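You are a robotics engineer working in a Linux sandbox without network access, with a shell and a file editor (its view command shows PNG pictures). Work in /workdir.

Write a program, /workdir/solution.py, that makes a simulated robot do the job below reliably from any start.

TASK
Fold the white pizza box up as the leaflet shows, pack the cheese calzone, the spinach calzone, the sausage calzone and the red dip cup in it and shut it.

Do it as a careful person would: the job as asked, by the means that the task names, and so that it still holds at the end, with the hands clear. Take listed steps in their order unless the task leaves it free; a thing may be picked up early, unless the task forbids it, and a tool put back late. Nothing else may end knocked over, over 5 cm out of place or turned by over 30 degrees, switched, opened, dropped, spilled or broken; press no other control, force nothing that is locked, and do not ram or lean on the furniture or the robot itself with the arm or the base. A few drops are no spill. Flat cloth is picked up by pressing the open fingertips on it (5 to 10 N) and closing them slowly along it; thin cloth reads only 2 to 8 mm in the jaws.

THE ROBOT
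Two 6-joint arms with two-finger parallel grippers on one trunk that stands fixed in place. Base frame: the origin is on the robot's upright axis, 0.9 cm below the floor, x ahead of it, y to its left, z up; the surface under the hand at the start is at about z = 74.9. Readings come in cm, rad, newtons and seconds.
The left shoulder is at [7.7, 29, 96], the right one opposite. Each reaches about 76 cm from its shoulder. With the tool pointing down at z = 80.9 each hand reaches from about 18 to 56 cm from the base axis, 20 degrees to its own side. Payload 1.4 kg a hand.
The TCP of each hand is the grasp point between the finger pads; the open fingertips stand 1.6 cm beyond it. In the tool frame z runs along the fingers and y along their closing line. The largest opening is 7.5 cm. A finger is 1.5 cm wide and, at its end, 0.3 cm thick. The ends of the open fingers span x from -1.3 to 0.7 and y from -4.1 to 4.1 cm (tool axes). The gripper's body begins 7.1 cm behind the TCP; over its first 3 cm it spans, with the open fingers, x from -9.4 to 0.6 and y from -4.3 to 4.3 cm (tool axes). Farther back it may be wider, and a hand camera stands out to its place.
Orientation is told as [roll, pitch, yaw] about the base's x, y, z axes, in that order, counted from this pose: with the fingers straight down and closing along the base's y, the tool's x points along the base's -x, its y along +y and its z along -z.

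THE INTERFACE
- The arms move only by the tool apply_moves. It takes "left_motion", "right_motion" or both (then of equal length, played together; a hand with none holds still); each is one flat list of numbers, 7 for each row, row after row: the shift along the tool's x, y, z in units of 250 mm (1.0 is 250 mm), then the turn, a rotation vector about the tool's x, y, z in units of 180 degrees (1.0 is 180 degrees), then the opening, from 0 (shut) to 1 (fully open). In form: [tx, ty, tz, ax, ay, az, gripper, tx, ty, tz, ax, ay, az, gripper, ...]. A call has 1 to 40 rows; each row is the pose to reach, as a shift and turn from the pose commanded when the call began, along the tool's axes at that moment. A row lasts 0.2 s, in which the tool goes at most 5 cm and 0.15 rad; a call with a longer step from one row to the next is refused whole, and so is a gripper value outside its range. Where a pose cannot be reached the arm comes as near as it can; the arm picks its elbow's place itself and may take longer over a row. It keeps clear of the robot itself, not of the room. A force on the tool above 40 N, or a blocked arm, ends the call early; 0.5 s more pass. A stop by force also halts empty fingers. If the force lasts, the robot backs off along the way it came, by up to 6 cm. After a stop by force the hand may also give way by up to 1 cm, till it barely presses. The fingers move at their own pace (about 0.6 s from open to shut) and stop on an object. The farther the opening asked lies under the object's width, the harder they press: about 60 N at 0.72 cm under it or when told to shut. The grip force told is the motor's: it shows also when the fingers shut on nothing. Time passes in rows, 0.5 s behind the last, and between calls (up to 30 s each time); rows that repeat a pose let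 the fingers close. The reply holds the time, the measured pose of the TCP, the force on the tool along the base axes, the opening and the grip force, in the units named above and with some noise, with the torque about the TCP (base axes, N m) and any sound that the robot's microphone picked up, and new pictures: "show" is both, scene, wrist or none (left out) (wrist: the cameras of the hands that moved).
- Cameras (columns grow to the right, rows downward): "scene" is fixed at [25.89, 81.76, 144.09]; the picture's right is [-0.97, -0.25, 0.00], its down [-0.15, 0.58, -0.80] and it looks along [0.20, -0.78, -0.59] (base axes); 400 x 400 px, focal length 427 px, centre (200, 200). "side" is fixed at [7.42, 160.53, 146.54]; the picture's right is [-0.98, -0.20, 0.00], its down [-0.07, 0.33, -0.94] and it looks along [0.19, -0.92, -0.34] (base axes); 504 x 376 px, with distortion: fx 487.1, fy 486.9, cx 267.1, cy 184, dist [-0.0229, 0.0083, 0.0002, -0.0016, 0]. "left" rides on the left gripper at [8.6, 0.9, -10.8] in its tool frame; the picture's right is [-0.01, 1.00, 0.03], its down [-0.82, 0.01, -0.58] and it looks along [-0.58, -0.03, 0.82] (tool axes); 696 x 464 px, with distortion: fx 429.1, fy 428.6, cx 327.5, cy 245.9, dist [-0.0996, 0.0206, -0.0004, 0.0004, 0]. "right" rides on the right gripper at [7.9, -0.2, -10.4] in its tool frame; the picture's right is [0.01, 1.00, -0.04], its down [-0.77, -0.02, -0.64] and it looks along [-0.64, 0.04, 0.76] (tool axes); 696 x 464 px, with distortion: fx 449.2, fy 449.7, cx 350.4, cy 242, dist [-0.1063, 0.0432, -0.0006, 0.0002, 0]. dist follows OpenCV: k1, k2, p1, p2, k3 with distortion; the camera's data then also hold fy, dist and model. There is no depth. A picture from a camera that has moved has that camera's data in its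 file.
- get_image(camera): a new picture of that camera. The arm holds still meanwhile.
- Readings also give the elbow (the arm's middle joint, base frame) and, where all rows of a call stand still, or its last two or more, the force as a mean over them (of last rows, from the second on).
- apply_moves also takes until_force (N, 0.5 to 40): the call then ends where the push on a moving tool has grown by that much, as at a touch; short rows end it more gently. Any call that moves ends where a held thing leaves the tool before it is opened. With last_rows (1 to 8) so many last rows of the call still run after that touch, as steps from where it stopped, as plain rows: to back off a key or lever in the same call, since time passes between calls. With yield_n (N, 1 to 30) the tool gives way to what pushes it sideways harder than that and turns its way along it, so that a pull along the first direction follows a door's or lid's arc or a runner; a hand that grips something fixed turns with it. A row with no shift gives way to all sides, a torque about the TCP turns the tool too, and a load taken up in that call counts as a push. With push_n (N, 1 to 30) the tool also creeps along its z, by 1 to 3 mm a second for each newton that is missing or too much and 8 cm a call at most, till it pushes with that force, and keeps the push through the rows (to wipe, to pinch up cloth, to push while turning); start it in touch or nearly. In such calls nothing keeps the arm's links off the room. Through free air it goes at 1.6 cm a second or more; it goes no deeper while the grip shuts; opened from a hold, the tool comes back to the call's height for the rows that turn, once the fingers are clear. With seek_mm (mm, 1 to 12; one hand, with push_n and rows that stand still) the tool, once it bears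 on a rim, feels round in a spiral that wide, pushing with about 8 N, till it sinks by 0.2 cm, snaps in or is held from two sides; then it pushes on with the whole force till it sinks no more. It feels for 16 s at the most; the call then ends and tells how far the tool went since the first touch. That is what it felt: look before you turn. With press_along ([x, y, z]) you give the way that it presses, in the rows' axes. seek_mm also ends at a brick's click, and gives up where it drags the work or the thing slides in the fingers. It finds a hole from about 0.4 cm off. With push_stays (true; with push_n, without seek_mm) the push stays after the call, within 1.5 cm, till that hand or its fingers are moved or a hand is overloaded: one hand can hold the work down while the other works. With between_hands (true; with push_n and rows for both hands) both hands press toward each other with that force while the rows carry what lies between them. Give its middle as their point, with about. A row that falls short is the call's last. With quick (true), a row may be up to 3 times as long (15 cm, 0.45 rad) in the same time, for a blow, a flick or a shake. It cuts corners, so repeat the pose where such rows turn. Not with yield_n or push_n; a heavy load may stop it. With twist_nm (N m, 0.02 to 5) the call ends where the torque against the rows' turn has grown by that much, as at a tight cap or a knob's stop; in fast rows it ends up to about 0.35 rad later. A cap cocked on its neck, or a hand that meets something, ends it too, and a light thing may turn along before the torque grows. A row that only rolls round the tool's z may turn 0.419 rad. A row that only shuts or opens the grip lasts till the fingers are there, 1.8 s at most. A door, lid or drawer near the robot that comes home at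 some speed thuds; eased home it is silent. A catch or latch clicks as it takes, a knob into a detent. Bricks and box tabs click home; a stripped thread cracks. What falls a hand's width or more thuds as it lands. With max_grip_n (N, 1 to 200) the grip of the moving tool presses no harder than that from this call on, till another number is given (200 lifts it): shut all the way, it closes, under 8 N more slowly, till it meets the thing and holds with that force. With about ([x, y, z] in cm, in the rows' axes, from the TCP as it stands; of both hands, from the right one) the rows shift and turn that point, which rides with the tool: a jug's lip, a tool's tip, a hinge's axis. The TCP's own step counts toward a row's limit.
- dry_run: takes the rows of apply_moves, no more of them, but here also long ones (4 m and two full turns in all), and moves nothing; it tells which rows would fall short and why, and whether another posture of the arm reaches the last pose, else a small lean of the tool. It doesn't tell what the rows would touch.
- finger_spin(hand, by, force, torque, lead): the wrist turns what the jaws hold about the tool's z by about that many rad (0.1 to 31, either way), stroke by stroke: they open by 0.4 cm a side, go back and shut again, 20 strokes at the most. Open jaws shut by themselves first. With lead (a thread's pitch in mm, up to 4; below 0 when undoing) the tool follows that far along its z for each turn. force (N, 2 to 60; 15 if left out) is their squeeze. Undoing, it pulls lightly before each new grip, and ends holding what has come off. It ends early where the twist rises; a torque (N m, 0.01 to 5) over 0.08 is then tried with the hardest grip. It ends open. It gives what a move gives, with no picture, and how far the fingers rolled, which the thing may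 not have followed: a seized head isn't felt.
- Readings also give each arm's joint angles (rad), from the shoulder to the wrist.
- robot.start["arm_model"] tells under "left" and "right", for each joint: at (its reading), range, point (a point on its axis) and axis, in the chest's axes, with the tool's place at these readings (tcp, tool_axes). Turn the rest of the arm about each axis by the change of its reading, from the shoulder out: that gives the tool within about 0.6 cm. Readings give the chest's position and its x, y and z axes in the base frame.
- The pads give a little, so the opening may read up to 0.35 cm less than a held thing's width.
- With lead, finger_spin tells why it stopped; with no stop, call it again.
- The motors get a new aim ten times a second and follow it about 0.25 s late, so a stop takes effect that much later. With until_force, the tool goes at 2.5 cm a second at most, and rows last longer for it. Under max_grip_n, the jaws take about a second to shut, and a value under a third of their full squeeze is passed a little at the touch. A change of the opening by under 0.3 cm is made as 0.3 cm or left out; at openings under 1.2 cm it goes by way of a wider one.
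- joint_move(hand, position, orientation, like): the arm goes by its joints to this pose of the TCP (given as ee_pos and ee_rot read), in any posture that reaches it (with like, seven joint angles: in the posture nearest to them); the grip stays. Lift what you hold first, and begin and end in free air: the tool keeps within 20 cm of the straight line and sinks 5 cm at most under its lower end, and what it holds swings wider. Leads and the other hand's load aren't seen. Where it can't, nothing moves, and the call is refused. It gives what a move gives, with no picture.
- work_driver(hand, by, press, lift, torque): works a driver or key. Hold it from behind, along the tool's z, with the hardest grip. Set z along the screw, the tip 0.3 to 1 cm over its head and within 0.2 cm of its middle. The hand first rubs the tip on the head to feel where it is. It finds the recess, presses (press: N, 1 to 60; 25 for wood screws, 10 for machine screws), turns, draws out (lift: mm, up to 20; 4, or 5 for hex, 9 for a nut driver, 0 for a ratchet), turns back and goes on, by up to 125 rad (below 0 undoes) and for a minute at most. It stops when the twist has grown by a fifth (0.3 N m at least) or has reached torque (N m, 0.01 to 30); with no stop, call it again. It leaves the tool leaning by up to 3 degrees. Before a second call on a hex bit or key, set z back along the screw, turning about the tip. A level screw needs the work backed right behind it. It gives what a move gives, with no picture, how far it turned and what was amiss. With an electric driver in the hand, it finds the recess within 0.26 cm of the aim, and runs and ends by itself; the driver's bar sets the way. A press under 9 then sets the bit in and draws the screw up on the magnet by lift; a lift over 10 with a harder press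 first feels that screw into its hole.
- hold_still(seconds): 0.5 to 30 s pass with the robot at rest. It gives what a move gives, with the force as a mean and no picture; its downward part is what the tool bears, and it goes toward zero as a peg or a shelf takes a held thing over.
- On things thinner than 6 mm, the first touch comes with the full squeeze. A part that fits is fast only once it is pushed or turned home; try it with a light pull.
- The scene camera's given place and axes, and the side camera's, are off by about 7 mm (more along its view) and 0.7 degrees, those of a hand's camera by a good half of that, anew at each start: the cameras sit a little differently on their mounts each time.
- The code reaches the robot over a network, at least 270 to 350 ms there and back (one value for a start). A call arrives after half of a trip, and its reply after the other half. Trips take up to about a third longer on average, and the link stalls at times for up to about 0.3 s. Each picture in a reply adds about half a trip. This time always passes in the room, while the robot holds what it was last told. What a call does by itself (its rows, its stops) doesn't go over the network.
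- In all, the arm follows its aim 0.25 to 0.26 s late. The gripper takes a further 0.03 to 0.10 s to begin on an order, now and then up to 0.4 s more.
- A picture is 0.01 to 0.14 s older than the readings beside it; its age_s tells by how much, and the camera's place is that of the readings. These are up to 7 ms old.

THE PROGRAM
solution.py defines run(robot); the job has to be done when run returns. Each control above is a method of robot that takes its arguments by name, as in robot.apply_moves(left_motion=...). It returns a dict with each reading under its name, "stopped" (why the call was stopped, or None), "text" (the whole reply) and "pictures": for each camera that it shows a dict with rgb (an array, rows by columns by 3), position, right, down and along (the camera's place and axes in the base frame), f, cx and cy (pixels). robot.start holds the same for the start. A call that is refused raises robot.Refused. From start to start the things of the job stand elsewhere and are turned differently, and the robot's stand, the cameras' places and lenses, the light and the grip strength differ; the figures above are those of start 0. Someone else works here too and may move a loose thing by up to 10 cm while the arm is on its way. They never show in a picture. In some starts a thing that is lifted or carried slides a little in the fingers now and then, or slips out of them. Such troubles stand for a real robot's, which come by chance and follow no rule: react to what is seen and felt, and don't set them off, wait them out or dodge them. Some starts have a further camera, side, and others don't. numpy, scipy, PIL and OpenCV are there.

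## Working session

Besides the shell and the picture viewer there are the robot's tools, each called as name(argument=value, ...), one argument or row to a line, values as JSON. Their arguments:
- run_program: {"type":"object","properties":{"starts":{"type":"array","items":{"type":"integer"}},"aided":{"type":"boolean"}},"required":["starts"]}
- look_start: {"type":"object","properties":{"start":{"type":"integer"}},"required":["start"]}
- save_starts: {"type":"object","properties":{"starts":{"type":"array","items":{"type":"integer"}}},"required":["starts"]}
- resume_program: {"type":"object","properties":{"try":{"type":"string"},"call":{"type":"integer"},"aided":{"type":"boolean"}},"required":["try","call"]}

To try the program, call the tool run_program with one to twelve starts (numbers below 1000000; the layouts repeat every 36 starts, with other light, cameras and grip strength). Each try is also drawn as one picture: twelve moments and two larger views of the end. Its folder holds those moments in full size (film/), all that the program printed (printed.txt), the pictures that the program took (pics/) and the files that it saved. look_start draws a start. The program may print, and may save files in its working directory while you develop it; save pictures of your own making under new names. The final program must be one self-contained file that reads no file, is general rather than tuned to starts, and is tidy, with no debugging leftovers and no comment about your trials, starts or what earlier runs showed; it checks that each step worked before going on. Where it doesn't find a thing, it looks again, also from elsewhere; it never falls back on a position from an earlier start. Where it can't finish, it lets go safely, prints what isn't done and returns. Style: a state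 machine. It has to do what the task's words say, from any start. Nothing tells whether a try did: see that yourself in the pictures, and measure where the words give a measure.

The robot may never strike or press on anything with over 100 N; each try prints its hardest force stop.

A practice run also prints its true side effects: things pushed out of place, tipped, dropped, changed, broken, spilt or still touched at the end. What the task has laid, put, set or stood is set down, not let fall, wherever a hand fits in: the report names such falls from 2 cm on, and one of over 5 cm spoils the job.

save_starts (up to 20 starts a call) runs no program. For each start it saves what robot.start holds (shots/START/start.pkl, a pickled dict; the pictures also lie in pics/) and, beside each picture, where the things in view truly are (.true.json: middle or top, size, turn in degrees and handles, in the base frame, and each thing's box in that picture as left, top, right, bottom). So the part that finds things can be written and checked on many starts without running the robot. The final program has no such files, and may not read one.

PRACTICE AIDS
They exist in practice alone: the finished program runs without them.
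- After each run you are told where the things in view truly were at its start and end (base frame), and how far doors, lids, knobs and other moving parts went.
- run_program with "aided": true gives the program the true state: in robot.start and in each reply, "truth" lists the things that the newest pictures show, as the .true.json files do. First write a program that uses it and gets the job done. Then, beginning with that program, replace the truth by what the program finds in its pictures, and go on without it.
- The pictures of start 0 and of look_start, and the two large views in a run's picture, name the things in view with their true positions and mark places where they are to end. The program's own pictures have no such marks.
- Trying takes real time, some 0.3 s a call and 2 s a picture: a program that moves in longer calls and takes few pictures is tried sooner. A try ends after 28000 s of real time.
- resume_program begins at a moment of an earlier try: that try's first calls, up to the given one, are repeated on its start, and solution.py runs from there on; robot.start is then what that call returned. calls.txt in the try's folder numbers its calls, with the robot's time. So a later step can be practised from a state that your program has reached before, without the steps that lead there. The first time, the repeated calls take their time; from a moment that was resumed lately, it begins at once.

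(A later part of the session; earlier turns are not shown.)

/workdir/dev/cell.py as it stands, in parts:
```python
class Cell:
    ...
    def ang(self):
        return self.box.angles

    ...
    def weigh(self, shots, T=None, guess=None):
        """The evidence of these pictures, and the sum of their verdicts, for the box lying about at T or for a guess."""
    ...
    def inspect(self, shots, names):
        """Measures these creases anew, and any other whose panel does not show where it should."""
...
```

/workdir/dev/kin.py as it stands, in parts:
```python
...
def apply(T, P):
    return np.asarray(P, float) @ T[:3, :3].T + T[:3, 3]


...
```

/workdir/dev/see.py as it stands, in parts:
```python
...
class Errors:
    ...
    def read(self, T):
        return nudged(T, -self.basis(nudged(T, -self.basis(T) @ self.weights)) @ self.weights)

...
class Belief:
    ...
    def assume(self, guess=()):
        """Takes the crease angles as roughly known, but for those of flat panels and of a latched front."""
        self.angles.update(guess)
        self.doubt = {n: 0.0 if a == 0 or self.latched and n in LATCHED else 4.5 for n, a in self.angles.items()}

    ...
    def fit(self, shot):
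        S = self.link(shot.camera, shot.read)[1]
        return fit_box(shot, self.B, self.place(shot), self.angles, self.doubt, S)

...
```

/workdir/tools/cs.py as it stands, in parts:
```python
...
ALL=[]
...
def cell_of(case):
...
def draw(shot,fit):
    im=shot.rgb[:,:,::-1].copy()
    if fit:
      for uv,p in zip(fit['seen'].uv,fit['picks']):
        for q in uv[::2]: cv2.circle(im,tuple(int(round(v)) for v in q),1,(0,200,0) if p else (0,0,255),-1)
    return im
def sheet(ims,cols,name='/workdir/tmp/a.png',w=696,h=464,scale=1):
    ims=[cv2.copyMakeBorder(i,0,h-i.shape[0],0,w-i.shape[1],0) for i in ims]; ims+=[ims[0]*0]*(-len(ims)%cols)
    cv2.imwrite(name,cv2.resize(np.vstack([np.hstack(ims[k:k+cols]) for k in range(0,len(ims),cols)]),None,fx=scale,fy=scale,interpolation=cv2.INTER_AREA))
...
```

```bash
cd /workdir && cat tools/cs.py; sed -n '/^LATCHED/,$p' dev/box.py | head -70; sed -n '/^class Belief/,/^def search_box/p' dev/see.py
```

```text
"""test cases for the measuring: ALL, cell_of(case) -> (cell, shots)"""
import pickle,glob,sys,types,time
for m in 'head kin cam box solid see things arm cell'.split(): exec(open(f'/workdir/dev/{m}.py').read())
def short(n): return n.replace('front ear','fe').replace('back ear','be').replace('side','s').replace('wing','w')
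ALL=[]
for f in sorted(glob.glob('/workdir/cases/'+globals().get('GLOB','*')+'.pkl')):
    am,C=pickle.load(open(f,'rb'))
    for c in C: c['am']=am; c['id']=c['run'].replace('_start','.')[1:]+':'+str(c['n'])
    ALL+=C
def cell_of(case):
    c=Cell.__new__(Cell); E={'scene':Errors(),**{h:Errors(Chain(h,case['am'][h])) for h in SIDE}}
    for n in E: E[n].weights=case['weights'][n].copy()
    c.box=Belief(E); c.box.__dict__.update(copy.deepcopy(case['box'])); S=[]; c.edges=case['edges']
    c.food=[Food.__new__(Food) for _ in case['food']]
    for f,v in zip(c.food,case['food']): f.__dict__.update(v)
    for d in case['shots']:
        s=Shot.__new__(Shot); s.__dict__.update(copy.deepcopy(d)); s.rgb=cv2.imdecode(d['png'],1)[:,:,::-1].copy(); s.hidden=cv2.imdecode(d['hidden'],0).astype(np.float32)
        s.grey=cv2.cvtColor(s.rgb,cv2.COLOR_RGB2GRAY).astype(np.float32); s.light=np.log(cv2.GaussianBlur(s.grey,(0,0),0.7)+40); s.warmth=np.log(cv2.GaussianBlur(s.rgb+np.float32(30),(0,0),0.7))@np.float32([1,0,-1]); S.append(s)
    c.fresh=S; return c,S
def find(i,k=0): return [c for c in ALL if c['id']==i][k]
def draw(shot,fit):
    im=shot.rgb[:,:,::-1].copy()
    if fit:
      for uv,p in zip(fit['seen'].uv,fit['picks']):
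        for q in uv[::2]: cv2.circle(im,tuple(int(round(v)) for v in q),1,(0,200,0) if p else (0,0,255),-1)
    return im
def sheet(ims,cols,name='/workdir/tmp/a.png',w=696,h=464,scale=1):
    ims=[cv2.copyMakeBorder(i,0,h-i.shape[0],0,w-i.shape[1],0) for i in ims]; ims+=[ims[0]*0]*(-len(ims)%cols)
    cv2.imwrite(name,cv2.resize(np.vstack([np.hstack(ims[k:k+cols]) for k in range(0,len(ims),cols)]),None,fx=scale,fy=scale,interpolation=cv2.INTER_AREA))
def zoom(im,shot,B):
    if shot.camera!='scene': return im
    u,v=shot.project(apply(B,(0,3,0))); M=np.array([[2.6,0,348-2.6*u],[0,2.6,232-2.6*v]]); return cv2.warpAffine(im,M,(696,464),flags=cv2.INTER_CUBIC)
LATCHED = {"front": 89.5, "rim": 86, "inner": 94, "side+": 89, "side-": 89, "front ear+": 90, "front ear-": 90}
SHUT = {"back": 88, "lid": 90}


def unfold(angles):
    """Pose of each panel (flat blank -> box frame) for these crease angles, in degrees."""
    T = {}
    for name, (parent, point, axis, _) in PANELS.items():
        T[name] = T[parent] @ hinge(point, axis, np.radians(angles.get(name, 0.0))) if parent else np.eye(4)
    return T


def within(outline, P):
    """Which of the points P (.., 2) lie inside the outline."""
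    x, y = P[..., 0], P[..., 1]
    hit = np.zeros(x.shape, bool)
    for (ax, ay), (bx, by) in zip(outline, np.roll(outline, -1, 0)):
        if ay != by:
            hit ^= ((ay > y) != (by > y)) & (x < ax + (y - ay) * (bx - ax) / (by - ay))
    return hit


def rim_points(outline, step, inset=0.35):
    """Points along an anticlockwise outline, with their outward normals."""
    P, N = [], []
    for a, b in zip(outline, np.roll(outline, -1, 0)):
        length = np.linalg.norm(b - a)
        if length > 2 * inset:
            t = (b - a) / length
            for s in np.linspace(inset, length - inset, max(1, int(length / step))):
                P.append(a + t * s)
                N.append((t[1], -t[0]))
    return np.array(P), np.array(N)


def crease(name, angles={}):
    """Frame on a panel's crease, in the box frame: x runs on from the parent panel, y along the crease."""
    parent, point, axis, _ = PANELS[name]
    return unfold(angles)[parent] @ frame(np.array([cross(Z, axis), -axis, Z]).T, point)


def family(name):
    """The panel and all that hang on it."""
    out = [name]
    for n, (parent, *_) in PANELS.items():
        if parent in out:
            out.append(n)
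    return out


def guesses(name):
    """The angles at which a crease may be found, with those of the creases that move along with it."""
    if name in family("front"):
        return [LATCHED] + [{"front": front, "rim": 0.25 * bend, "inner": 0.75 * bend}
                            for front in range(0, 60, 14) for bend in (0, 12, 30, 50, 70, 90, 110)]
    if name in SHUT:
        return [SHUT] + [{"back": back, "lid": lid} for back in (0, 6, *range(16, 90, 12))
                         for lid in range(0, back + 1, 11)]
    return [{name: angle} for angle in range(-49 * ("ear" in name), 116, 7)]


def bent(degrees):
    """The turn of a panel about its crease, in the crease's frame."""
    return frame(rot((0, -degrees * DEG, 0)))


def depth_of(name):
    """How far a panel reaches from its crease."""
    _, point, axis, outline = PANELS[name]
    return ((outline - point[:2]) @ cross(Z, axis)[:2]).max()
class Belief:
    """The box's place and crease angles, and the errors of the arms and the scene camera (a Kalman filter)."""

    SLACK = np.diag([0.07] * 3 + [0.003] * 3) ** 2

    def __init__(self, errors):
        self.errors = errors
        ends = np.cumsum([4] + [len(e.weights) for e in errors.values()])
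        self.part = {n: slice(a, b) for n, a, b in zip(errors, ends, ends[1:])}
        self.P = np.eye(ends[-1])
        self.B = shift(41, 7, 74.3)
        self.angles, self.doubt = dict.fromkeys(NAMES, 0.0), dict.fromkeys(NAMES, 0.0)

    @property
    def latched(self):
        return self.angles["rim"] == LATCHED["rim"]

    def assume(self, guess=()):
        """Takes the crease angles as roughly known, but for those of flat panels and of a latched front."""
        self.angles.update(guess)
        self.doubt = {n: 0.0 if a == 0 or self.latched and n in LATCHED else 4.5 for n, a in self.angles.items()}

    def loosen(self, cm, degrees):
        self.P[[0, 1, 3], [0, 1, 3]] += np.square([cm, cm, degrees * DEG])

    def link(self, camera, read):
        """How the state moves the camera's carrier against the box."""
        H = np.zeros((6, len(self.P)))
        H[:3, :3], H[:, 3] = -np.eye(3), -np.r_[cross(Z, read[:3, 3] - self.B[:3, 3]), Z]
        H[:, self.part[camera]] = self.errors[camera].basis(read)
        return H, H @ self.P @ H.T + self.SLACK * (0.01 if camera == "scene" else 1)

    def fit(self, shot):
        S = self.link(shot.camera, shot.read)[1]
        return fit_box(shot, self.B, self.place(shot), self.angles, self.doubt, S)

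    def place(self, shot):
        """Gives the picture its true pose, as far as that is known, and returns that of its carrier."""
        carrier = self.errors[shot.camera].true(shot.read)
        shot.T = carrier @ shot.mount
        return carrier

    def study(self, shot):
        """Learns from a picture if it agrees. Gives its evidence and verdict: 1 agrees, -1 doesn't, 0 shows nothing."""
        fit = self.fit(shot)
        if not fit:
            return 0.0, 0
        verdict = -1 if fit["share"] <= 0.6 else int(fit["evidence"] > 12)
        if verdict > 0:
            self.learn(shot, fit)
        return fit["evidence"], verdict

    def learn(self, shot, fit):
        H, S = self.link(shot.camera, shot.read)
        K = np.linalg.solve(S, H @ self.P).T
        self.correct(K @ fit["move"], K @ (S - fit["cov"]) @ K.T)
        self.angles.update(fit["angles"])
        self.doubt.update({n: max(d, 1.5) for n, d in fit["doubt"].items()})
        self.place(shot)

    def correct(self, change, gain):
        self.P -= (gain + gain.T) / 2
        self.B = frame(rz(change[3]) @ self.B[:3, :3], self.B[:3, 3] + change[:3])
        for name, e in self.errors.items():
            e.weights = e.weights + change[self.part[name]]


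def search_box(shot, B, angles, span, turn):
```

```bash
cd /workdir && sed -e "s#glob.glob('/workdir/cases/'+globals().get('GLOB','\*')+'.pkl')#glob.glob('/workdir/runs/'+GLOB+'*/cases.pkl')#" -e "s#c\['run'\].replace#f.split('/')[-2].replace#" -e "s#c.edges=case\['edges'\]#c.edges=case['edges']; c.leaflet=case['leaflet']#" tools/cs.py > tools/ci.py && cat > tmp/i1.py <<'EOF'
GLOB='076'
exec(open('/workdir/tools/ci.py').read())
ims=[]
for c in ALL:
    if c['names']!=['flap']: continue
    cell,S=cell_of(c); cell.box.assume()
    ev=[[round(cell.weigh([s],guess={'flap':a})[0]) for a in (0,14,21,28,35,42,49)] for s in S]
    cell.inspect(S,['flap']); print(c['id'],c['tru']['flap'],round(cell.ang['flap']),ev,[(s.T[:3,3]-apply(cell.B,(0,38,0))).round() for s in S])
    if len(ims)<4 and abs(cell.ang['flap']-c['tru']['flap'])>12: ims+=[draw(s,cell.box.fit(s)) for s in S]
sheet(ims,2,scale=0.8)
EOF
python3 tmp/i1.py
```

```text
76.11:78 18.7 21 [[134, 160, 157, 156, 156, 151, 144], [224, 229, 230, 231, 222, 234, 230]] [array([ 1.,  0., 35.]), array([  0., -12.,  29.])]
76.13:91 19.4 42 [[135, 154, 153, 151, 143, 167, 166], [212, 209, 210, 220, 205, 227, 226]] [array([-2., 18., 35.]), array([-2., -8., 32.])]
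76.15:74 18.7 18 [[81, 112, 113, 111, 107, 109, 109], [106, 140, 140, 138, 134, 130, 130]] [array([-20.,  10.,  33.]), array([-27.,  26.,  22.])]
76.22:91 21.6 22 [[66, 89, 91, 91, 89, 85, 75], [75, 102, 103, 103, 100, 94, 83]] [array([ 0.,  2., 36.]), array([ 1., -5., 33.])]
76.26:62 2.5 1 [[167, 167, 150, 148, 152, 168, 169], [124, 118, 113, 96, 96, 107, 107]] [array([-10.,  16.,  35.]), array([-23.,  20.,  30.])]
76.29:77 21.8 39 [[67, 84, 87, 88, 75, 97, 95], [197, 202, 202, 197, 189, 207, 206]] [array([-3., 14., 36.]), array([-7., -9., 32.])]
76.3:90 19.4 37 [[106, 120, 115, 115, 103, 101, 122], [209, 209, 208, 213, 210, 221, 217]] [array([-1., 12., 37.]), array([-6., -6., 33.])]
76.4:62 19.2 33 [[172, 178, 178, 178, 174, 173, 191], [212, 218, 223, 221, 218, 218, 210]] [array([-13.,   6.,  34.]), array([ -7., -13.,  29.])]
76.5:76 19.6 28 [[84, 94, 96, 96, 94, 82, 90], [195, 197, 197, 202, 192, 197, 197]] [array([-1.,  6., 37.]), array([ -0., -14.,  29.])]
76.7:92 20.2 39 [[185, 207, 206, 207, 194, 220, 218], [225, 246, 247, 247, 244, 239, 247]] [array([-1., 15., 36.]), array([-2., -8., 32.])]
```

View /workdir/tmp/a.png

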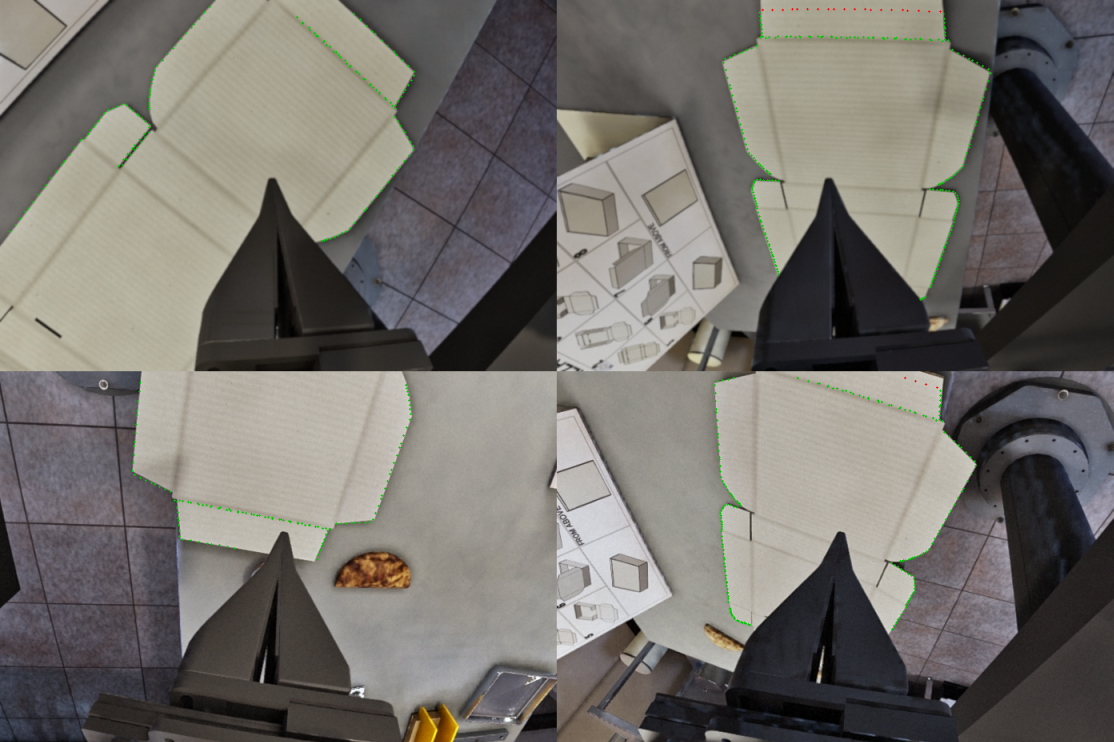

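```bash
cd /workdir && sed -n '1,/^class Errors/p' dev/see.py
```

```text
NAMES = list(PANELS)


def _pieces():
    """Short pieces of the blank's edges: panel number, sample points and outward normal."""
    out = []
    for k, outline in [(k, PANELS[n][3]) for k, n in enumerate(NAMES)] + [(0, slot[::-1]) for slot in SLOTS]:
        for a, b in zip(outline, np.roll(outline, -1, 0)):
            length = np.linalg.norm(b - a)
            if length > 1.2:
                t = np.r_[b - a, 0] / length
                along = np.linspace(0.3, length - 0.3, 7 * int(length / 3.8 + 1)).reshape(-1, 7, 1)
                out += [(k, np.r_[a, 0] + t * s, cross(t, Z)) for s in along]
    return [np.array(v) for v in zip(*out)]


def _is_cut(k, point):
    """Whether this point of a panel's outline lies on a cut edge rather than on a crease."""
    creases = [n for n, p in PANELS.items() if p[0] and NAMES[k] in (n, p[0])]
    return all(abs(apply(inv(crease(n)), point)[0]) > 0.01 for n in creases)


OWNER, EDGE, OUTWARD = _pieces()
CUT = np.array([_is_cut(k, piece[3]) for k, piece in zip(OWNER, EDGE)])


def panel_poses(angles):
    return np.array(list(unfold(angles).values()))


def first_hit(U, eye, rays):
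    """Number of the panel that each ray meets first (or -1), and after how many of its lengths."""
    best, which = np.full(len(rays), np.inf), np.full(len(rays), -1)
    for k, T in enumerate(U):
        e, d = apply(inv(T), eye), rays @ T[:3, :3]
        t = (np.sign(e[2]) * CARD / 2 - e[2]) / (d[:, 2] + 1e-12)
        near = np.nonzero((t > 0) & (t < best))[0]
        near = near[within(PANELS[NAMES[k]][3], e + t[near, None] * d[near])]
        best[near], which[near] = t[near], k
    return which, best


class Outline:
    """The edges of the box that a camera should see from the pose C (box frame)."""

    def __init__(self, shot, C, angles):
        U, eye = panel_poses(angles), C[:3, 3]
        facing = np.sign(np.einsum("ki,ki->k", eye - U[:, :3, 3], U[:, :3, 2]))
        faces = U[:, :3, 2] * facing[:, None]
        local = EDGE + (facing[OWNER] * CARD / 2)[:, None, None] * Z
        R = U[OWNER, :3, :3]
        P = np.einsum("kij,knj->kni", R, local) + U[OWNER, None, :3, 3]
        uv = shot.project(P, C)
        run = uv[:, -1] - uv[:, 0]
        length = np.linalg.norm(run, axis=1) + 1e-9
        normal = run[:, ::-1] * (1, -1) / length[:, None]
        outward, sight = np.einsum("kij,kj->ki", R, OUTWARD), P[:, 3] - eye
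        normal *= np.sign(((shot.project(P[:, 3] + 0.1 * outward, C) - uv[:, 3]) * normal).sum(1))[:, None]
        distance = np.linalg.norm(sight, axis=1)
        # A cut edge that faces the camera shows its flutes as a brown band, this many pixels off the face's edge.
        band = ((shot.project(P[:, 3] - faces[OWNER] * CARD / 2, C) - uv[:, 3]) * normal).sum(1)
        band *= CUT & ((outward * sight).sum(1) < 0) & (np.abs(band) > 0.7) & (P[:, 3, 2] > 1)
        probes = np.clip(uv[:, ::3] + np.multiply.outer((-2.5, 2.5), normal)[:, :, None], -50, shot.size + 50)
        (own, behind), depth = (v.reshape(2, -1, 3) for v in first_hit(U, eye, shot.rays(probes, C)))
        faced = (own == OWNER[:, None]).all(1)
        alike = ((behind >= 0) & (np.einsum("kni,ki->kn", faces[behind], faces[OWNER]) > 0.8)).any(1)
        bare = (depth > (P[:, ::3] - eye) @ C[:3, 2] - 0.5).all((0, 2))
        keep = (((faced & ~alike) | (bare & (band != 0))) & (length > 5)
                & (shot.inside(uv, 4) & (sample(shot.hidden, uv) < 0.5)).all(1))
        self.owner, self.local, self.points, self.cut = OWNER[keep], local[keep, 3], P[keep], CUT[keep]
        self.uv, self.normal, self.band, self.faced = uv[keep], normal[keep], band[keep], faced[keep]
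        self.bright = ((behind < 0).all(1) & (faces[OWNER, 2] > 0.85))[keep]
        self.noise = np.hypot(0.5, np.where(self.bright, 0.05, 0.14) * shot.K[0, 0] / distance[keep])

    def responses(self, shot, reach):
        """The step in brightness and the strength of a brown band across each piece, from -reach to reach pixels."""
        s = np.arange(-reach - 18, reach + 19)
        uv = np.linspace(self.uv[:, :-1], self.uv[:, 1:], 3, endpoint=False, axis=2).reshape(-1, 18, 1, 2)
        S = (uv + self.normal[:, None, None] * s[:, None]).reshape(-1, len(s), 2)
        light, warmth, shown = (v.reshape(-1, 6, 3, len(s)).mean(2) for v in (
            sample(shot.light, S), sample(shot.warmth, S), shot.inside(S) & (sample(shot.hidden, S) < 0.5)))

        def at(v, offset):
            return np.take_along_axis(v, np.arange(18, len(s) - 18) + np.reshape(offset, (-1, 1, 1)), 2)

        shown = at(shown, 0) == 1
        d = np.sort((at(light, -2) + at(light, -1) - at(light, 1) - at(light, 2)) * shown / 2, 1)
        falling, rising = d[:, 1:3].mean(1), -d[:, 3:5].mean(1)
        wide = np.minimum(np.abs(self.band) + 2.5, 18).astype(int)
        brown = (at(warmth, 0) - np.maximum(at(warmth, -wide), at(warmth, wide))) * shown
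        return (np.where(self.bright[:, None], falling, np.maximum(falling, rising)),
                brown.reshape(len(brown), 3, 2, -1).mean(2).min(1))

    def candidates(self, shot, reach):
        """For each piece, the offsets of the edges found near it and their odds against chance."""
        found = []
        for step, brown, bright, band, faced in zip(*self.responses(shot, reach), self.bright, self.band, self.faced):
            kinds = [(step, 0, *((0.14, 400) if bright else (0.08, 80)))] * int(faced and abs(band) < 1.5)
            kinds += [(brown, band, np.clip(0.06 * abs(band), 0.05, 0.2), 3000)] * int(band != 0)
            offsets, odds = [], []
            for d, off, full, best in kinds:
                k = 1 + np.nonzero((d[1:-1] > np.maximum(d[:-2], full / 4 if off else 0.02)) & (d[1:-1] >= d[2:]))[0]
                offsets.append(k - reach - off + 0.5 * (d[k - 1] - d[k + 1]) / (d[k - 1] - 2 * d[k] + d[k + 1]))
                odds.append(best * np.minimum(d[k] / full, 1) ** 2)
            found.append((np.concatenate(offsets), np.concatenate(odds)))
        return found


def match(J, noise, candidates, mean, P, beam=40):
    """Picks at most one candidate for each piece so that all agree. Gives estimate, covariance, evidence, picks."""
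    x, P, score, picks = mean[None], P[None], np.zeros(1), np.zeros((1, len(J)), bool)
    for k in sorted(range(len(J)), key=lambda k: (-candidates[k][1].max(initial=0), k * 0.618 % 1)):
        offset, odds = candidates[k]
        gain = P @ J[k]
        var = gain @ J[k] + noise[k] ** 2
        miss = offset - (x @ J[k])[:, None]
        gains = np.log(odds) - (miss ** 2 / var[:, None] + np.log(2 * np.pi * var)[:, None]) / 2
        table = score[:, None] + np.c_[gains, np.where((gains.max(1, initial=0) > 0) & (var < 2 * noise[k] ** 2), -99, 0)]
        h, c = np.unravel_index(np.argsort(-table, None)[:beam], table.shape)
        used = c < len(offset)
        K = gain[h] * (used / var[h])[:, None]
        x = x[h] + K * np.c_[miss, np.zeros(len(x))][h, c, None]
        P, score, picks = P[h] - K[:, :, None] * gain[h, None], table[h, c], picks[h]
        picks[:, k] = used
    return x[0], P[0], score[0], picks[0]


def nudged(T, twist):
    return frame(rot(twist[3:6]) @ T[:3, :3], T[:3, 3] + twist[:3])


def fit_box(shot, B, carrier, angles, doubt, S):
    """Fits the box to a picture: a small move of the camera's carrier (covariance S) and changes of the angles."""
    mount, free = inv(carrier) @ shot.T, [n for n in NAMES if doubt[n] > 0]
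    prior = np.diag(np.r_[np.zeros(6), [doubt[n] ** 2 for n in free]])
    prior[:6, :6] = S
    small = np.r_[[1e-2] * 3, [1e-4] * 3, [1e-2] * len(free)]

    def state(x):
        return inv(B) @ nudged(carrier, x) @ mount, {**angles, **{n: angles[n] + d for n, d in zip(free, x[6:])}}

    x, P = np.zeros(len(prior)), prior
    for _ in range(3):
        seen = Outline(shot, *state(x))
        if len(seen.uv) < 2:
            return None

        def offsets(x):
            C, a = state(x)
            T = panel_poses(a)[seen.owner]
            return (shot.project(np.einsum("kij,kj->ki", T[:, :3, :3], seen.local) + T[:, :3, 3], C) * seen.normal).sum(1)

        J = (np.array([offsets(x + d) for d in np.diag(small)]) - offsets(x)).T / small
        reach = int(np.clip(3 * np.sqrt(np.einsum("ki,ij,kj->k", J, P + 0.1 * prior, J).max()) + 5, 8, 130))
        candidates = seen.candidates(shot, reach)
        step, P, evidence, picks = match(J, seen.noise, candidates, -x, prior)
        x = x + step
        if np.abs(J @ step).max() < 2:
            break
    due = np.where(np.abs(seen.band) > 1.5, 4.0, np.where(seen.bright | (np.abs(seen.band) > 1), 2.0, 0.7))
    each = [(np.log(odds / (2.5 * noise)) - ((offsets - at) / noise) ** 2 / 2).max(initial=-least)
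            for (offsets, odds), at, noise, least in zip(candidates, J @ step, seen.noise, due)]
    support = dict(zip(NAMES, np.bincount(seen.owner, each * seen.cut, len(NAMES))))
    return dict(move=x[:6], cov=P[:6, :6], angles=state(x)[1], doubt=dict(zip(free, np.sqrt(np.diag(P)[6:]))),
                evidence=evidence - due @ ~picks, share=(due @ picks + 4) / (due.sum() + 4), support=support, seen=seen, picks=picks)


class Errors:
```

```bash
cd /workdir && ls && wc -l dev/*.py && cat mk && cat dev/folds.py
```

```text
__pycache__
blob
cases
dev
ln
lp
mk
mockall
old
pics
runs
shots
solution.py
start0
tmp
tools
   244 dev/arm.py
     1 dev/blob.py
   111 dev/box.py
    62 dev/cam.py
   152 dev/cell.py
   138 dev/dev.py
   334 dev/folds.py
    18 dev/head.py
   254 dev/job.py
   176 dev/kin.py
   142 dev/lid.py
   142 dev/pack.py
   312 dev/plan.py
   323 dev/see.py
    82 dev/solid.py
   138 dev/things.py
    51 dev/x1.py
    22 dev/x2.py
     3 dev/x3.py
     9 dev/x4.py
    33 dev/x5.py
  2747 total
#!/bin/bash
# ./mk [extra dev modules]   or   ./mk final
cd /workdir; M="head kin cam box solid see things arm cell plan folds lid pack job"
if [ "$1" != final ]; then M="$M $@ dev"; fi
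python3 - $M <<'P'
import sys
open('solution.py','w').write('\n\n\n'.join(open(f'dev/{m}.py').read().strip('\n') for m in sys.argv[1:])+'\n')
P
python3 -m py_compile solution.py
def middle(name):
    """Where the middle of a panel's free edge lies along its crease."""
    outline = PANELS[name][3]
    y = apply(inv(crease(name)), np.c_[outline, np.zeros(len(outline))])[:, 1]
    return (y.min() + y.max()) / 2 + (1.5 * np.sign(y.sum()) if "wing" in name else 0)


def touch_down(arm, T, spot):
    """Lowers a fingertip until it rests lightly on what lies under it at the pose T."""
    arm.line(above(T, -0.6), step=0.8)
    arm.bear(-4 * Z, spot, 2)
    arm.accept()


class Pinch(Step):
    """Lifts a flat panel: one finger holds its parent down by the crease, the other takes the edge, the hand rolls."""

    LEAN, PRESS, SQUEEZE = 3.3, 23, 14

    def __init__(self, cell, name):
        super().__init__(cell, name)
        self.depth, self.middle = depth_of(name) - CARD * (name == "inner"), middle(name)
        self.inside = 6.95 - self.depth
        places = (0, -2.5, 2.5) if name == "inner" else (0, -3, 3, -6, 6) if "side" in name else (0, -4, 4)

        def poses(*key):
            return ([self.pose(key, 7.5, -self.inside, -self.LEAN, z)[0] for z in (7, CARD / 2)]
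                    + [self.pose(key, self.depth, 0, roll)[0] for roll in (key[3] / 2, key[3])])

        def mark(x):
            return lambda fore, flip, u, roll: apply(self.C, (x, u + self.middle, 0))

        self.ways = Ways(itertools.product(range(-40, 41, 10), (1, -1), places, (46, 36)),
                         lambda fore, flip, u, roll: 0.01 * abs(fore) + 0.015 * abs(u) + 0.015 * (46 - roll),
                         poses, (7.5, 7.5, 6, 6), family(name))
        self.ways.resting(mark(-1.2), lambda inland: 9 * (inland < 1))
        self.ways.resting(mark(self.depth), lambda inland: 0.35 * (np.abs(inland) < 1.6))

    def pose(self, key, width, x, roll, z=CARD / 2):
        T, spot = leaning(key[0], key[1], roll, (x, key[2] + self.middle, z), -width / 2 - 0.1)
        return self.C @ T, spot

    def work(self, arm, key, plan):
        cell = self.cell
        self.approach(arm, plan.work.poses[0], 7.5)
        T, spot = self.pose(key, 7.5, -self.inside, -self.LEAN)
        T = cell.B @ T
        arm.line(above(T, 2))
        arm.settle(0.2)
        arm.line([above(T, 1), T, above(T, -0.25)], step=0.8)
        arm.bear(-5 * Z, spot * (1, -0.1, 1), 2)
        arm.bear(-self.PRESS * Z, spot * (1, 0.6, 1))
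        arm.send([arm.cmd] * 7, np.linspace(7.5, self.depth + 0.6, 8)[1:], loose=True)
        arm.jaws(0, 4, loose=True, max_grip_n=self.SQUEEZE)
        if arm.width > self.depth - 0.8:
            spot, start = self.pose(key, arm.width, 0, 0)[1], arm.pose()
            rolls = key[3] * np.linspace(0, 1, 17) ** 1.4
            arm.through([hinge(apply(start, spot), -self.H[:3, 1], roll * DEG) @ start for roll in rolls],
                        -self.PRESS * Z, [spot] * len(rolls))
        arm.jaws(min(arm.width + 0.35, 7.5), loose=True, max_grip_n=200)
        arm.accept()
        arm.line([arm.pose()] * 2 + [above(arm.pose(), 1.2)], loose=True)
        arm.line([above(arm.pose(), 3), cell.B @ plan.work.poses[0]], width=7.5, loose=True)
        cell.ang[self.name] = 15


class Fold(Step):
    """A step in which a finger pushes a panel round its crease."""

    def swing(self, arm, start, end, pose, push, lead=20, steer=False):
        """Follows pose(angle) = (pose, fingertip, opening), each stretch from where the hand has truly got to."""
        B, H, grid = self.cell.B, self.H, np.arange(start, end + 8)
        track = np.array([apply(inv(self.C) @ T, spot) * (1, 0, 1) for T, spot, _ in map(pose, grid)])
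        angle, extra, bias = start, 0.0, np.zeros(3)
        for _ in range(30):
            to, force = min(angle + lead, end + 4), push(angle + 5)
            poses, spots, widths = zip(*map(pose, np.linspace(angle, to, 4)[1:]))
            arm.through([shift(*H[:3, :3] @ bias) @ B @ T for T in poses], force + extra * unit(force), spots, widths, hold=0)
            tip = spots[-1] * (1, arm.width / max(widths[-1], 0.1), 1)
            off = track - apply(inv(H) @ arm.pose(), tip) * (1, 0, 1)
            k = np.linalg.norm(off, axis=1).argmin()
            angle, bias = grid[k], steer * np.clip(0.9 * bias + 0.5 * off[k], -0.8, 0.8)
            extra = max(0, extra + np.clip((to - angle - 6) / 8, -1, 1.5))
            if angle >= end - 5 or extra >= 8:
                break
        return angle

    def across(self, angle):
        """The direction in which a panel at this angle moves on."""
        return (self.H @ bent(angle))[:3, 2]


class Sweep(Fold):
    """Bends a lifted panel so far over, with the outer finger of the open hand, that it springs back to upright."""

    def __init__(self, cell, name, top):
        super().__init__(cell, name)
        self.top, self.start, self.depth, self.middle = top, cell.ang[name], depth_of(name), middle(name)
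        self.changes = family(name)
        rolls = [(-20, -20), (-10, -10), (-3, -5)] + [(-3, 15), (-10, 0)] * (top < 155)

        def poses(*key):
            return [above(self.pose(key, angle, out)[0], z) for angle, out, z in
                    ((self.start, 1.2, 6), (self.start, 1.2, 0), (90, 0, 0), (top, 0, 0), (80, 3.5, 6))]

        self.ways = Ways([(*key, *roll) for key in itertools.product(range(-40, 41, 10), (1, -1), (0, -3, 3, -6, 6))
                          for roll in rolls],
                         lambda fore, flip, u, roll, _: 0.005 * abs(fore) + 0.02 * abs(u) + 0.1 * (roll > -5),
                         poses, 7.5, family(name))
        self.helps = holds(18, 22, 26, 30, 34) if PANELS[name][0] == "lid" else holds(-8, -4, 0, 4, 8)

    def mismatch(self, key, places):
        return 0.04 * np.abs(apply(inv(self.C), places)[:, 1] - self.middle - key[2])

    def pose(self, key, angle, out=0.0, under=1.7):
        """The finger bears on the panel's edge with its pad or, when the panel leans away, on its face with its tip."""
        roll = np.interp(angle, (30, 100), key[3:])
        if angle < 90 + roll:
            p = apply(bent(angle), (self.depth, 0, -CARD / 2))
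            p = p - bent(roll)[:3, 2] * min(under, p[2])
        else:
            p = apply(bent(angle), (self.depth - under, 0, -CARD / 2 - 0.15 * np.sin((angle - 90 - roll) * DEG)))
        T, spot = leaning(key[0], key[1], roll, p + (out, key[2] + self.middle, 0), 3.75)
        return self.C @ T, spot, 7.5

    def work(self, arm, key, plan):
        cell = self.cell
        self.approach(arm, plan.work.poses[0], 7.5)
        start, out = cell.ang[self.name], self.H[:3, 0]
        height = self.depth * np.sin(start * DEG)
        under = height if height < 2.6 else 1.9
        T, spot, _ = self.pose(key, start, 1.2, under)
        T = cell.B @ T
        on_table = height < 2.6 and cell.inland(apply(T, spot)) > 1
        if not on_table:
            under = min(1.9, height - 0.45)
            T = cell.B @ self.pose(key, start, 1.2, under)[0]

        def pose(angle):
            return self.pose(key, angle, 0, np.interp(angle, (90, 125), (under, 1.9)))

        arm.line(above(T, under + 2))
        arm.settle(0.5)
        if on_table:
            touch_down(arm, T, spot)
        else:
            arm.line(T, step=0.8)
            arm.settle(0.2)
        arm.line(cell.B @ pose(start)[0], 0.4, push=-5 * out - on_table * Z, spot=spot)
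        self.swing(arm, start, self.top, pose,
                   lambda a: self.across(a) * np.interp(a, (0, 70, 110, 170), (1.5, 4, 7, 11)) - out * np.interp(a, (20, 70), (4, 0)))
        arm.accept()
        arm.line([shift(*1.5 * out + 4 * Z) @ arm.pose(), cell.B @ plan.work.poses[-1]], 1, loose=True)
        cell.ang[self.name] = 85


def overhang(R, way):
    """How far the shut fingers stand out in this level direction beyond their tip."""
    S = moved(frame(R), finger_spheres(0))
    up, ahead = S[:, 2] - S[:, 2].min(), S[:, :3] @ way + S[:, 3]
    return ahead[up < 4].max() - ahead[up < 0.4].max()


def touching(T, block, away):
    """The tool pose, moved away until its shut fingers just touch the block."""
    s = np.arange(-0.5, 7, 0.05)
    hit = np.nonzero(Blocks([block]).gap(moved(T, finger_spheres(0)) + s[:, None, None] * np.r_[away, 0]) < 0)[0]
    return shift(*away * (s[hit[-1]] if len(hit) else 0)) @ T


class Ear(Fold):
    """Bends an ear of a raised side in with the shut fingers."""

    def __init__(self, cell, name, top):
        super().__init__(cell, name)
        self.top, self.start, self.angles, self.side = top, cell.ang[name], dict(cell.ang), PANELS[name][0]
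        self.depth, self.middle = depth_of(name), middle(name)
        face = {a: (self.C @ bent(a))[:3, 2] for a in (self.start, 0, 50, 100, top)}
        self.tips = [apply(self.C @ bent(a), (self.depth - 1.7, self.middle, -out)) + z * Z for a, out, z in
                     ((self.start, 2.5, 5), (self.start, 2.5, -1), (45, 0.5, -1), (90, 0.5, 0), (top, 0.5, 0), (70, 0.5, 5))]

        def cost(*key):
            R = STANCES[key]
            return 0.004 * key[0] + 0.2 * overhang(R, face[top]) + 0.03 * sum(overhang(R, face[a]) for a in (0, 50, 100))

        def poses(*key):
            back = face[self.start] * overhang(STANCES[key], face[self.start])
            return [placed(STANCES[key], tip - back * (k < 2)) for k, tip in enumerate(self.tips)]

        self.ways = Ways([key for key, R in STANCES.items() if overhang(R, face[top]) < 1.5 and overhang(R, face[0]) < 2.2],
                         cost, poses, 0, family(self.side))
        self.helps = holds(-8, 0, 8, 18, 26)

    def mismatch(self, key, places):
        return 9 * (np.linalg.norm(places[:, :2] - self.tips[4][:2], axis=1) < 7)

    def pose(self, key, angle, out=0.0):
        P = self.C @ bent(angle)
        tip = apply(P, (self.depth - np.interp(angle, (40, 100), (1.3, 1.9)), self.middle, 0))
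        away = unit(P[:3, 2] * (-1, -1, 0))
        T = touching(placed(STANCES[key], tip - np.interp(angle, (40, 100), (1.4, 0.5)) * Z),
                     box_blocks(np.eye(4), {**self.angles, self.name: angle})[self.name], away)
        return shift(*away * out) @ T, TIP, 0

    def work(self, arm, key, plan):
        cell, up = self.cell, shift(*5 * self.C[:3, 1] * np.sign(self.C[2, 1]))
        self.approach(arm, up @ self.pose(key, self.start, 1.3)[0], 0)
        start = cell.ang[self.name]
        first = self.pose(key, start, 1.5)[0]
        arm.line([cell.B @ up @ first, cell.B @ first], step=1)
        arm.settle(0.2)
        self.swing(arm, start - 10, self.top, lambda a: self.pose(key, a),
                   lambda a: self.across(a) * 0.007 * max(a, 20), 28)
        back = [cell.B @ self.pose(key, a)[0] for a in np.linspace(self.top, 0.55 * self.top - 15, 7)]
        arm.accept()
        arm.line(back)
        arm.rise(6)
        cell.ang[self.name] = 0.55 * self.top


class Roll(Fold):
    """Raises the front wall, rolls the inner wall over the front ears and presses its tabs home.

    The hand's path is told by the inner wall's slope, the sum of the three creases' angles.
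    """

    HEEL = np.array([-9.0, 0, -7.1])
    STATION = (40.5, 9, 177)

    def __init__(self, cell):
        super().__init__(cell, "front")
        front, bend = cell.ang["front"], cell.ang["rim"] + cell.ang["inner"]
        self.start = front + bend
        self.fronts = (front, front + 8, max(front + 10, 76))
        self.slopes = np.add(self.fronts, (bend, max(bend + 15, 35), max(bend + 15, 50)))
        self.level = max(self.slopes[-1], 172)

        def poses(*key):
            return ([above(self.carried(key, a, out)[0], z) for a, out, z in ((self.start, 1.5, 5), (self.start, 1.5, 0), (120, 0, 0))]
                    + [self.rolled(key, a)[0] for a in (180, 268)] + [self.heeled(key, 31)])

        self.ways = Ways([(fore * s, s, u * s) for fore in range(-30, 11, 10) for s in (1, -1) for u in (3.5, 5)],
                         lambda fore, flip, u: 0.005 * abs(fore) + 0.02 * abs(u), poses, (0, 0, 0, 5, 5, 2), PANELS)
        self.ways.resting(lambda fore, flip, u: apply(self.C, (12.5, u, 0)), lambda inland: 9 * (inland < 1.5))
        self.helps = holds(1, 4)

    def mismatch(self, key, places):
        return 0.02 * np.abs(places[:, 0])

    def straddled(self, key, slope, front, reach, lean, gap=None, out=0.0):
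        """One finger is this far along the inner wall; the other is shut on it, or backs the front wall at a gap."""
        rim = np.interp(slope, (20, 60, 200, 270), (0, 12, 14, 70))
        P = bent(front) @ shift(5.31, 0, 0) @ bent(rim) @ shift(0.68, 0, 0) @ bent(slope - front - rim)
        p = apply(P, (reach, 0, -0.3))
        if slope < 95 - lean:
            edge, along = apply(P, (5.27, 0, -0.3)), bent(95 - lean)[:3, 0]
            p = edge - along * min(5.27 - reach, edge[2] / along[2])
        width = 0 if gap is None else np.clip((5.31 * np.cos(front * DEG) + gap - p[0]) / np.cos(lean * DEG), 1.3, 7.5)
        T, spot = leaning(key[0], key[1], -lean, p + (out, key[2], 0), -width / 2 - 0.1)
        return self.C @ T, spot, width

    def carried(self, key, a, out=0.0):
        return self.straddled(key, a, np.interp(a, self.slopes, self.fronts), np.interp(a, (100, 150), (3.4, 3.7)),
                              np.interp(a, (90, 175), (35, 26)), np.interp(a, (110, 150), (0, 1.2)) if a > 110 else None, out)

    def rolled(self, key, a):
        return self.straddled(key, a, np.interp(a, (180, 230), (77, 86)), np.interp(a, (235, 260), (3.6, 3.3)),
                              np.interp(a, (180, 200, 240), (30, 17, 0)), 0.1)

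    def heeled(self, key, tilt):
        return self.C @ leaning(tilt * key[1], key[1], 0, (-0.34, key[2], 2.6))[0]

    def work(self, arm, key, plan):
        cell = self.cell
        self.approach(arm, plan.work.poses[0], self.carried(key, self.start)[2])
        self.get_under(arm, key)
        cell.clicks = 0
        if self.raise_wall(arm, key):
            cell.ang["front"] = 48
            if self.roll_over(arm, key):
                self.press_home(arm)
        arm.bear((0, 0, 0))
        arm.jaws(max(arm.width, 5), loose=True, max_grip_n=200)
        arm.rise(8)

    def get_under(self, arm, key):
        """Brings the fingertip under the inner wall, along the table if its edge is low."""
        cell, out = self.cell, self.H[:3, 0]
        T, spot, _ = self.carried(key, self.start)
        height, T = apply(T, spot)[2], cell.B @ T
        if height > 1:
            arm.line(shift(*1.8 * out if self.start < 110 else -1.5 * self.across(self.start)) @ T)
            arm.settle(0.3)
            arm.line(T)
            return
        T = shift(*1.5 * out - height * Z) @ T
        arm.line(above(T, 2))
        arm.settle(0.5)
        touch_down(arm, T, spot)
        high = lowest(moved(arm.pose(), finger_spheres(arm.width))) + 0.12 - cell.table
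        arm.offset = arm.offset @ shift(0, 0, 0.6 * np.clip(high, -0.7, 0.7))
        arm.nudge(-1.7 * out, 0.4, push=-5 * out - Z, spot=spot)

    def raise_wall(self, arm, key):
        """Lifts the inner wall, and with it the front wall, and lays it level; tells whether that worked."""
        def push(a):
            here, there = (apply(self.cell.B @ T, spot) for T, spot, _ in (self.carried(key, a), self.carried(key, a + 8)))
            return unit(there - here) * np.interp(a, (150, 178), (3, 7)) - self.H[:3, 0] * np.interp(a, (20, 90), (3.5, 0))

        return self.swing(arm, self.start, self.level, lambda a: self.carried(key, a), push, steer=True) > 150

    def roll_over(self, arm, key):
        """Draws the outer finger up to the front wall and rolls the inner wall down; tells whether the jaws hold both."""
        B = self.cell.B
        rows = np.linspace((self.level, 76, 3.7, 26, 1.2), (self.level + 4, 77, 3.6, 30, 0.1), 6)
        poses, spots, widths = zip(*(self.straddled(key, *row) for row in rows))
        arm.through([B @ T for T in poses], -7 * Z, spots, widths)
        if self.swing(arm, self.level, 258, lambda a: self.rolled(key, a),
                      lambda a: -Z * np.interp(a, (215, 250), (9, 4)), steer=True) < 235:
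            return False
        arm.accept()
        arm.line([B @ self.heeled(key, key[0] * key[1])] * 3, width=1.25, loose=True)
        arm.line([B @ self.heeled(key, t) for t in np.linspace(key[0] * key[1], 29, 8)], turn=0.07, loose=True)
        arm.jaws(0, 6, loose=True, max_grip_n=6)
        return arm.width > 0.55

    def press_home(self, arm):
        """Holds the double wall between the jaws and rubs its top down with the heel of the hand."""
        along = self.H[:3, 1]
        arm.bear(-24 * Z, self.HEEL)
        for k, way in enumerate((2, -2, -2, 2, 2, -2)):
            if k == 4 and self.cell.clicks >= 2:
                break
            arm.nudge(way * along, 0.3, push=5 * way * along - 24 * Z, spot=self.HEEL, loose=True)
```

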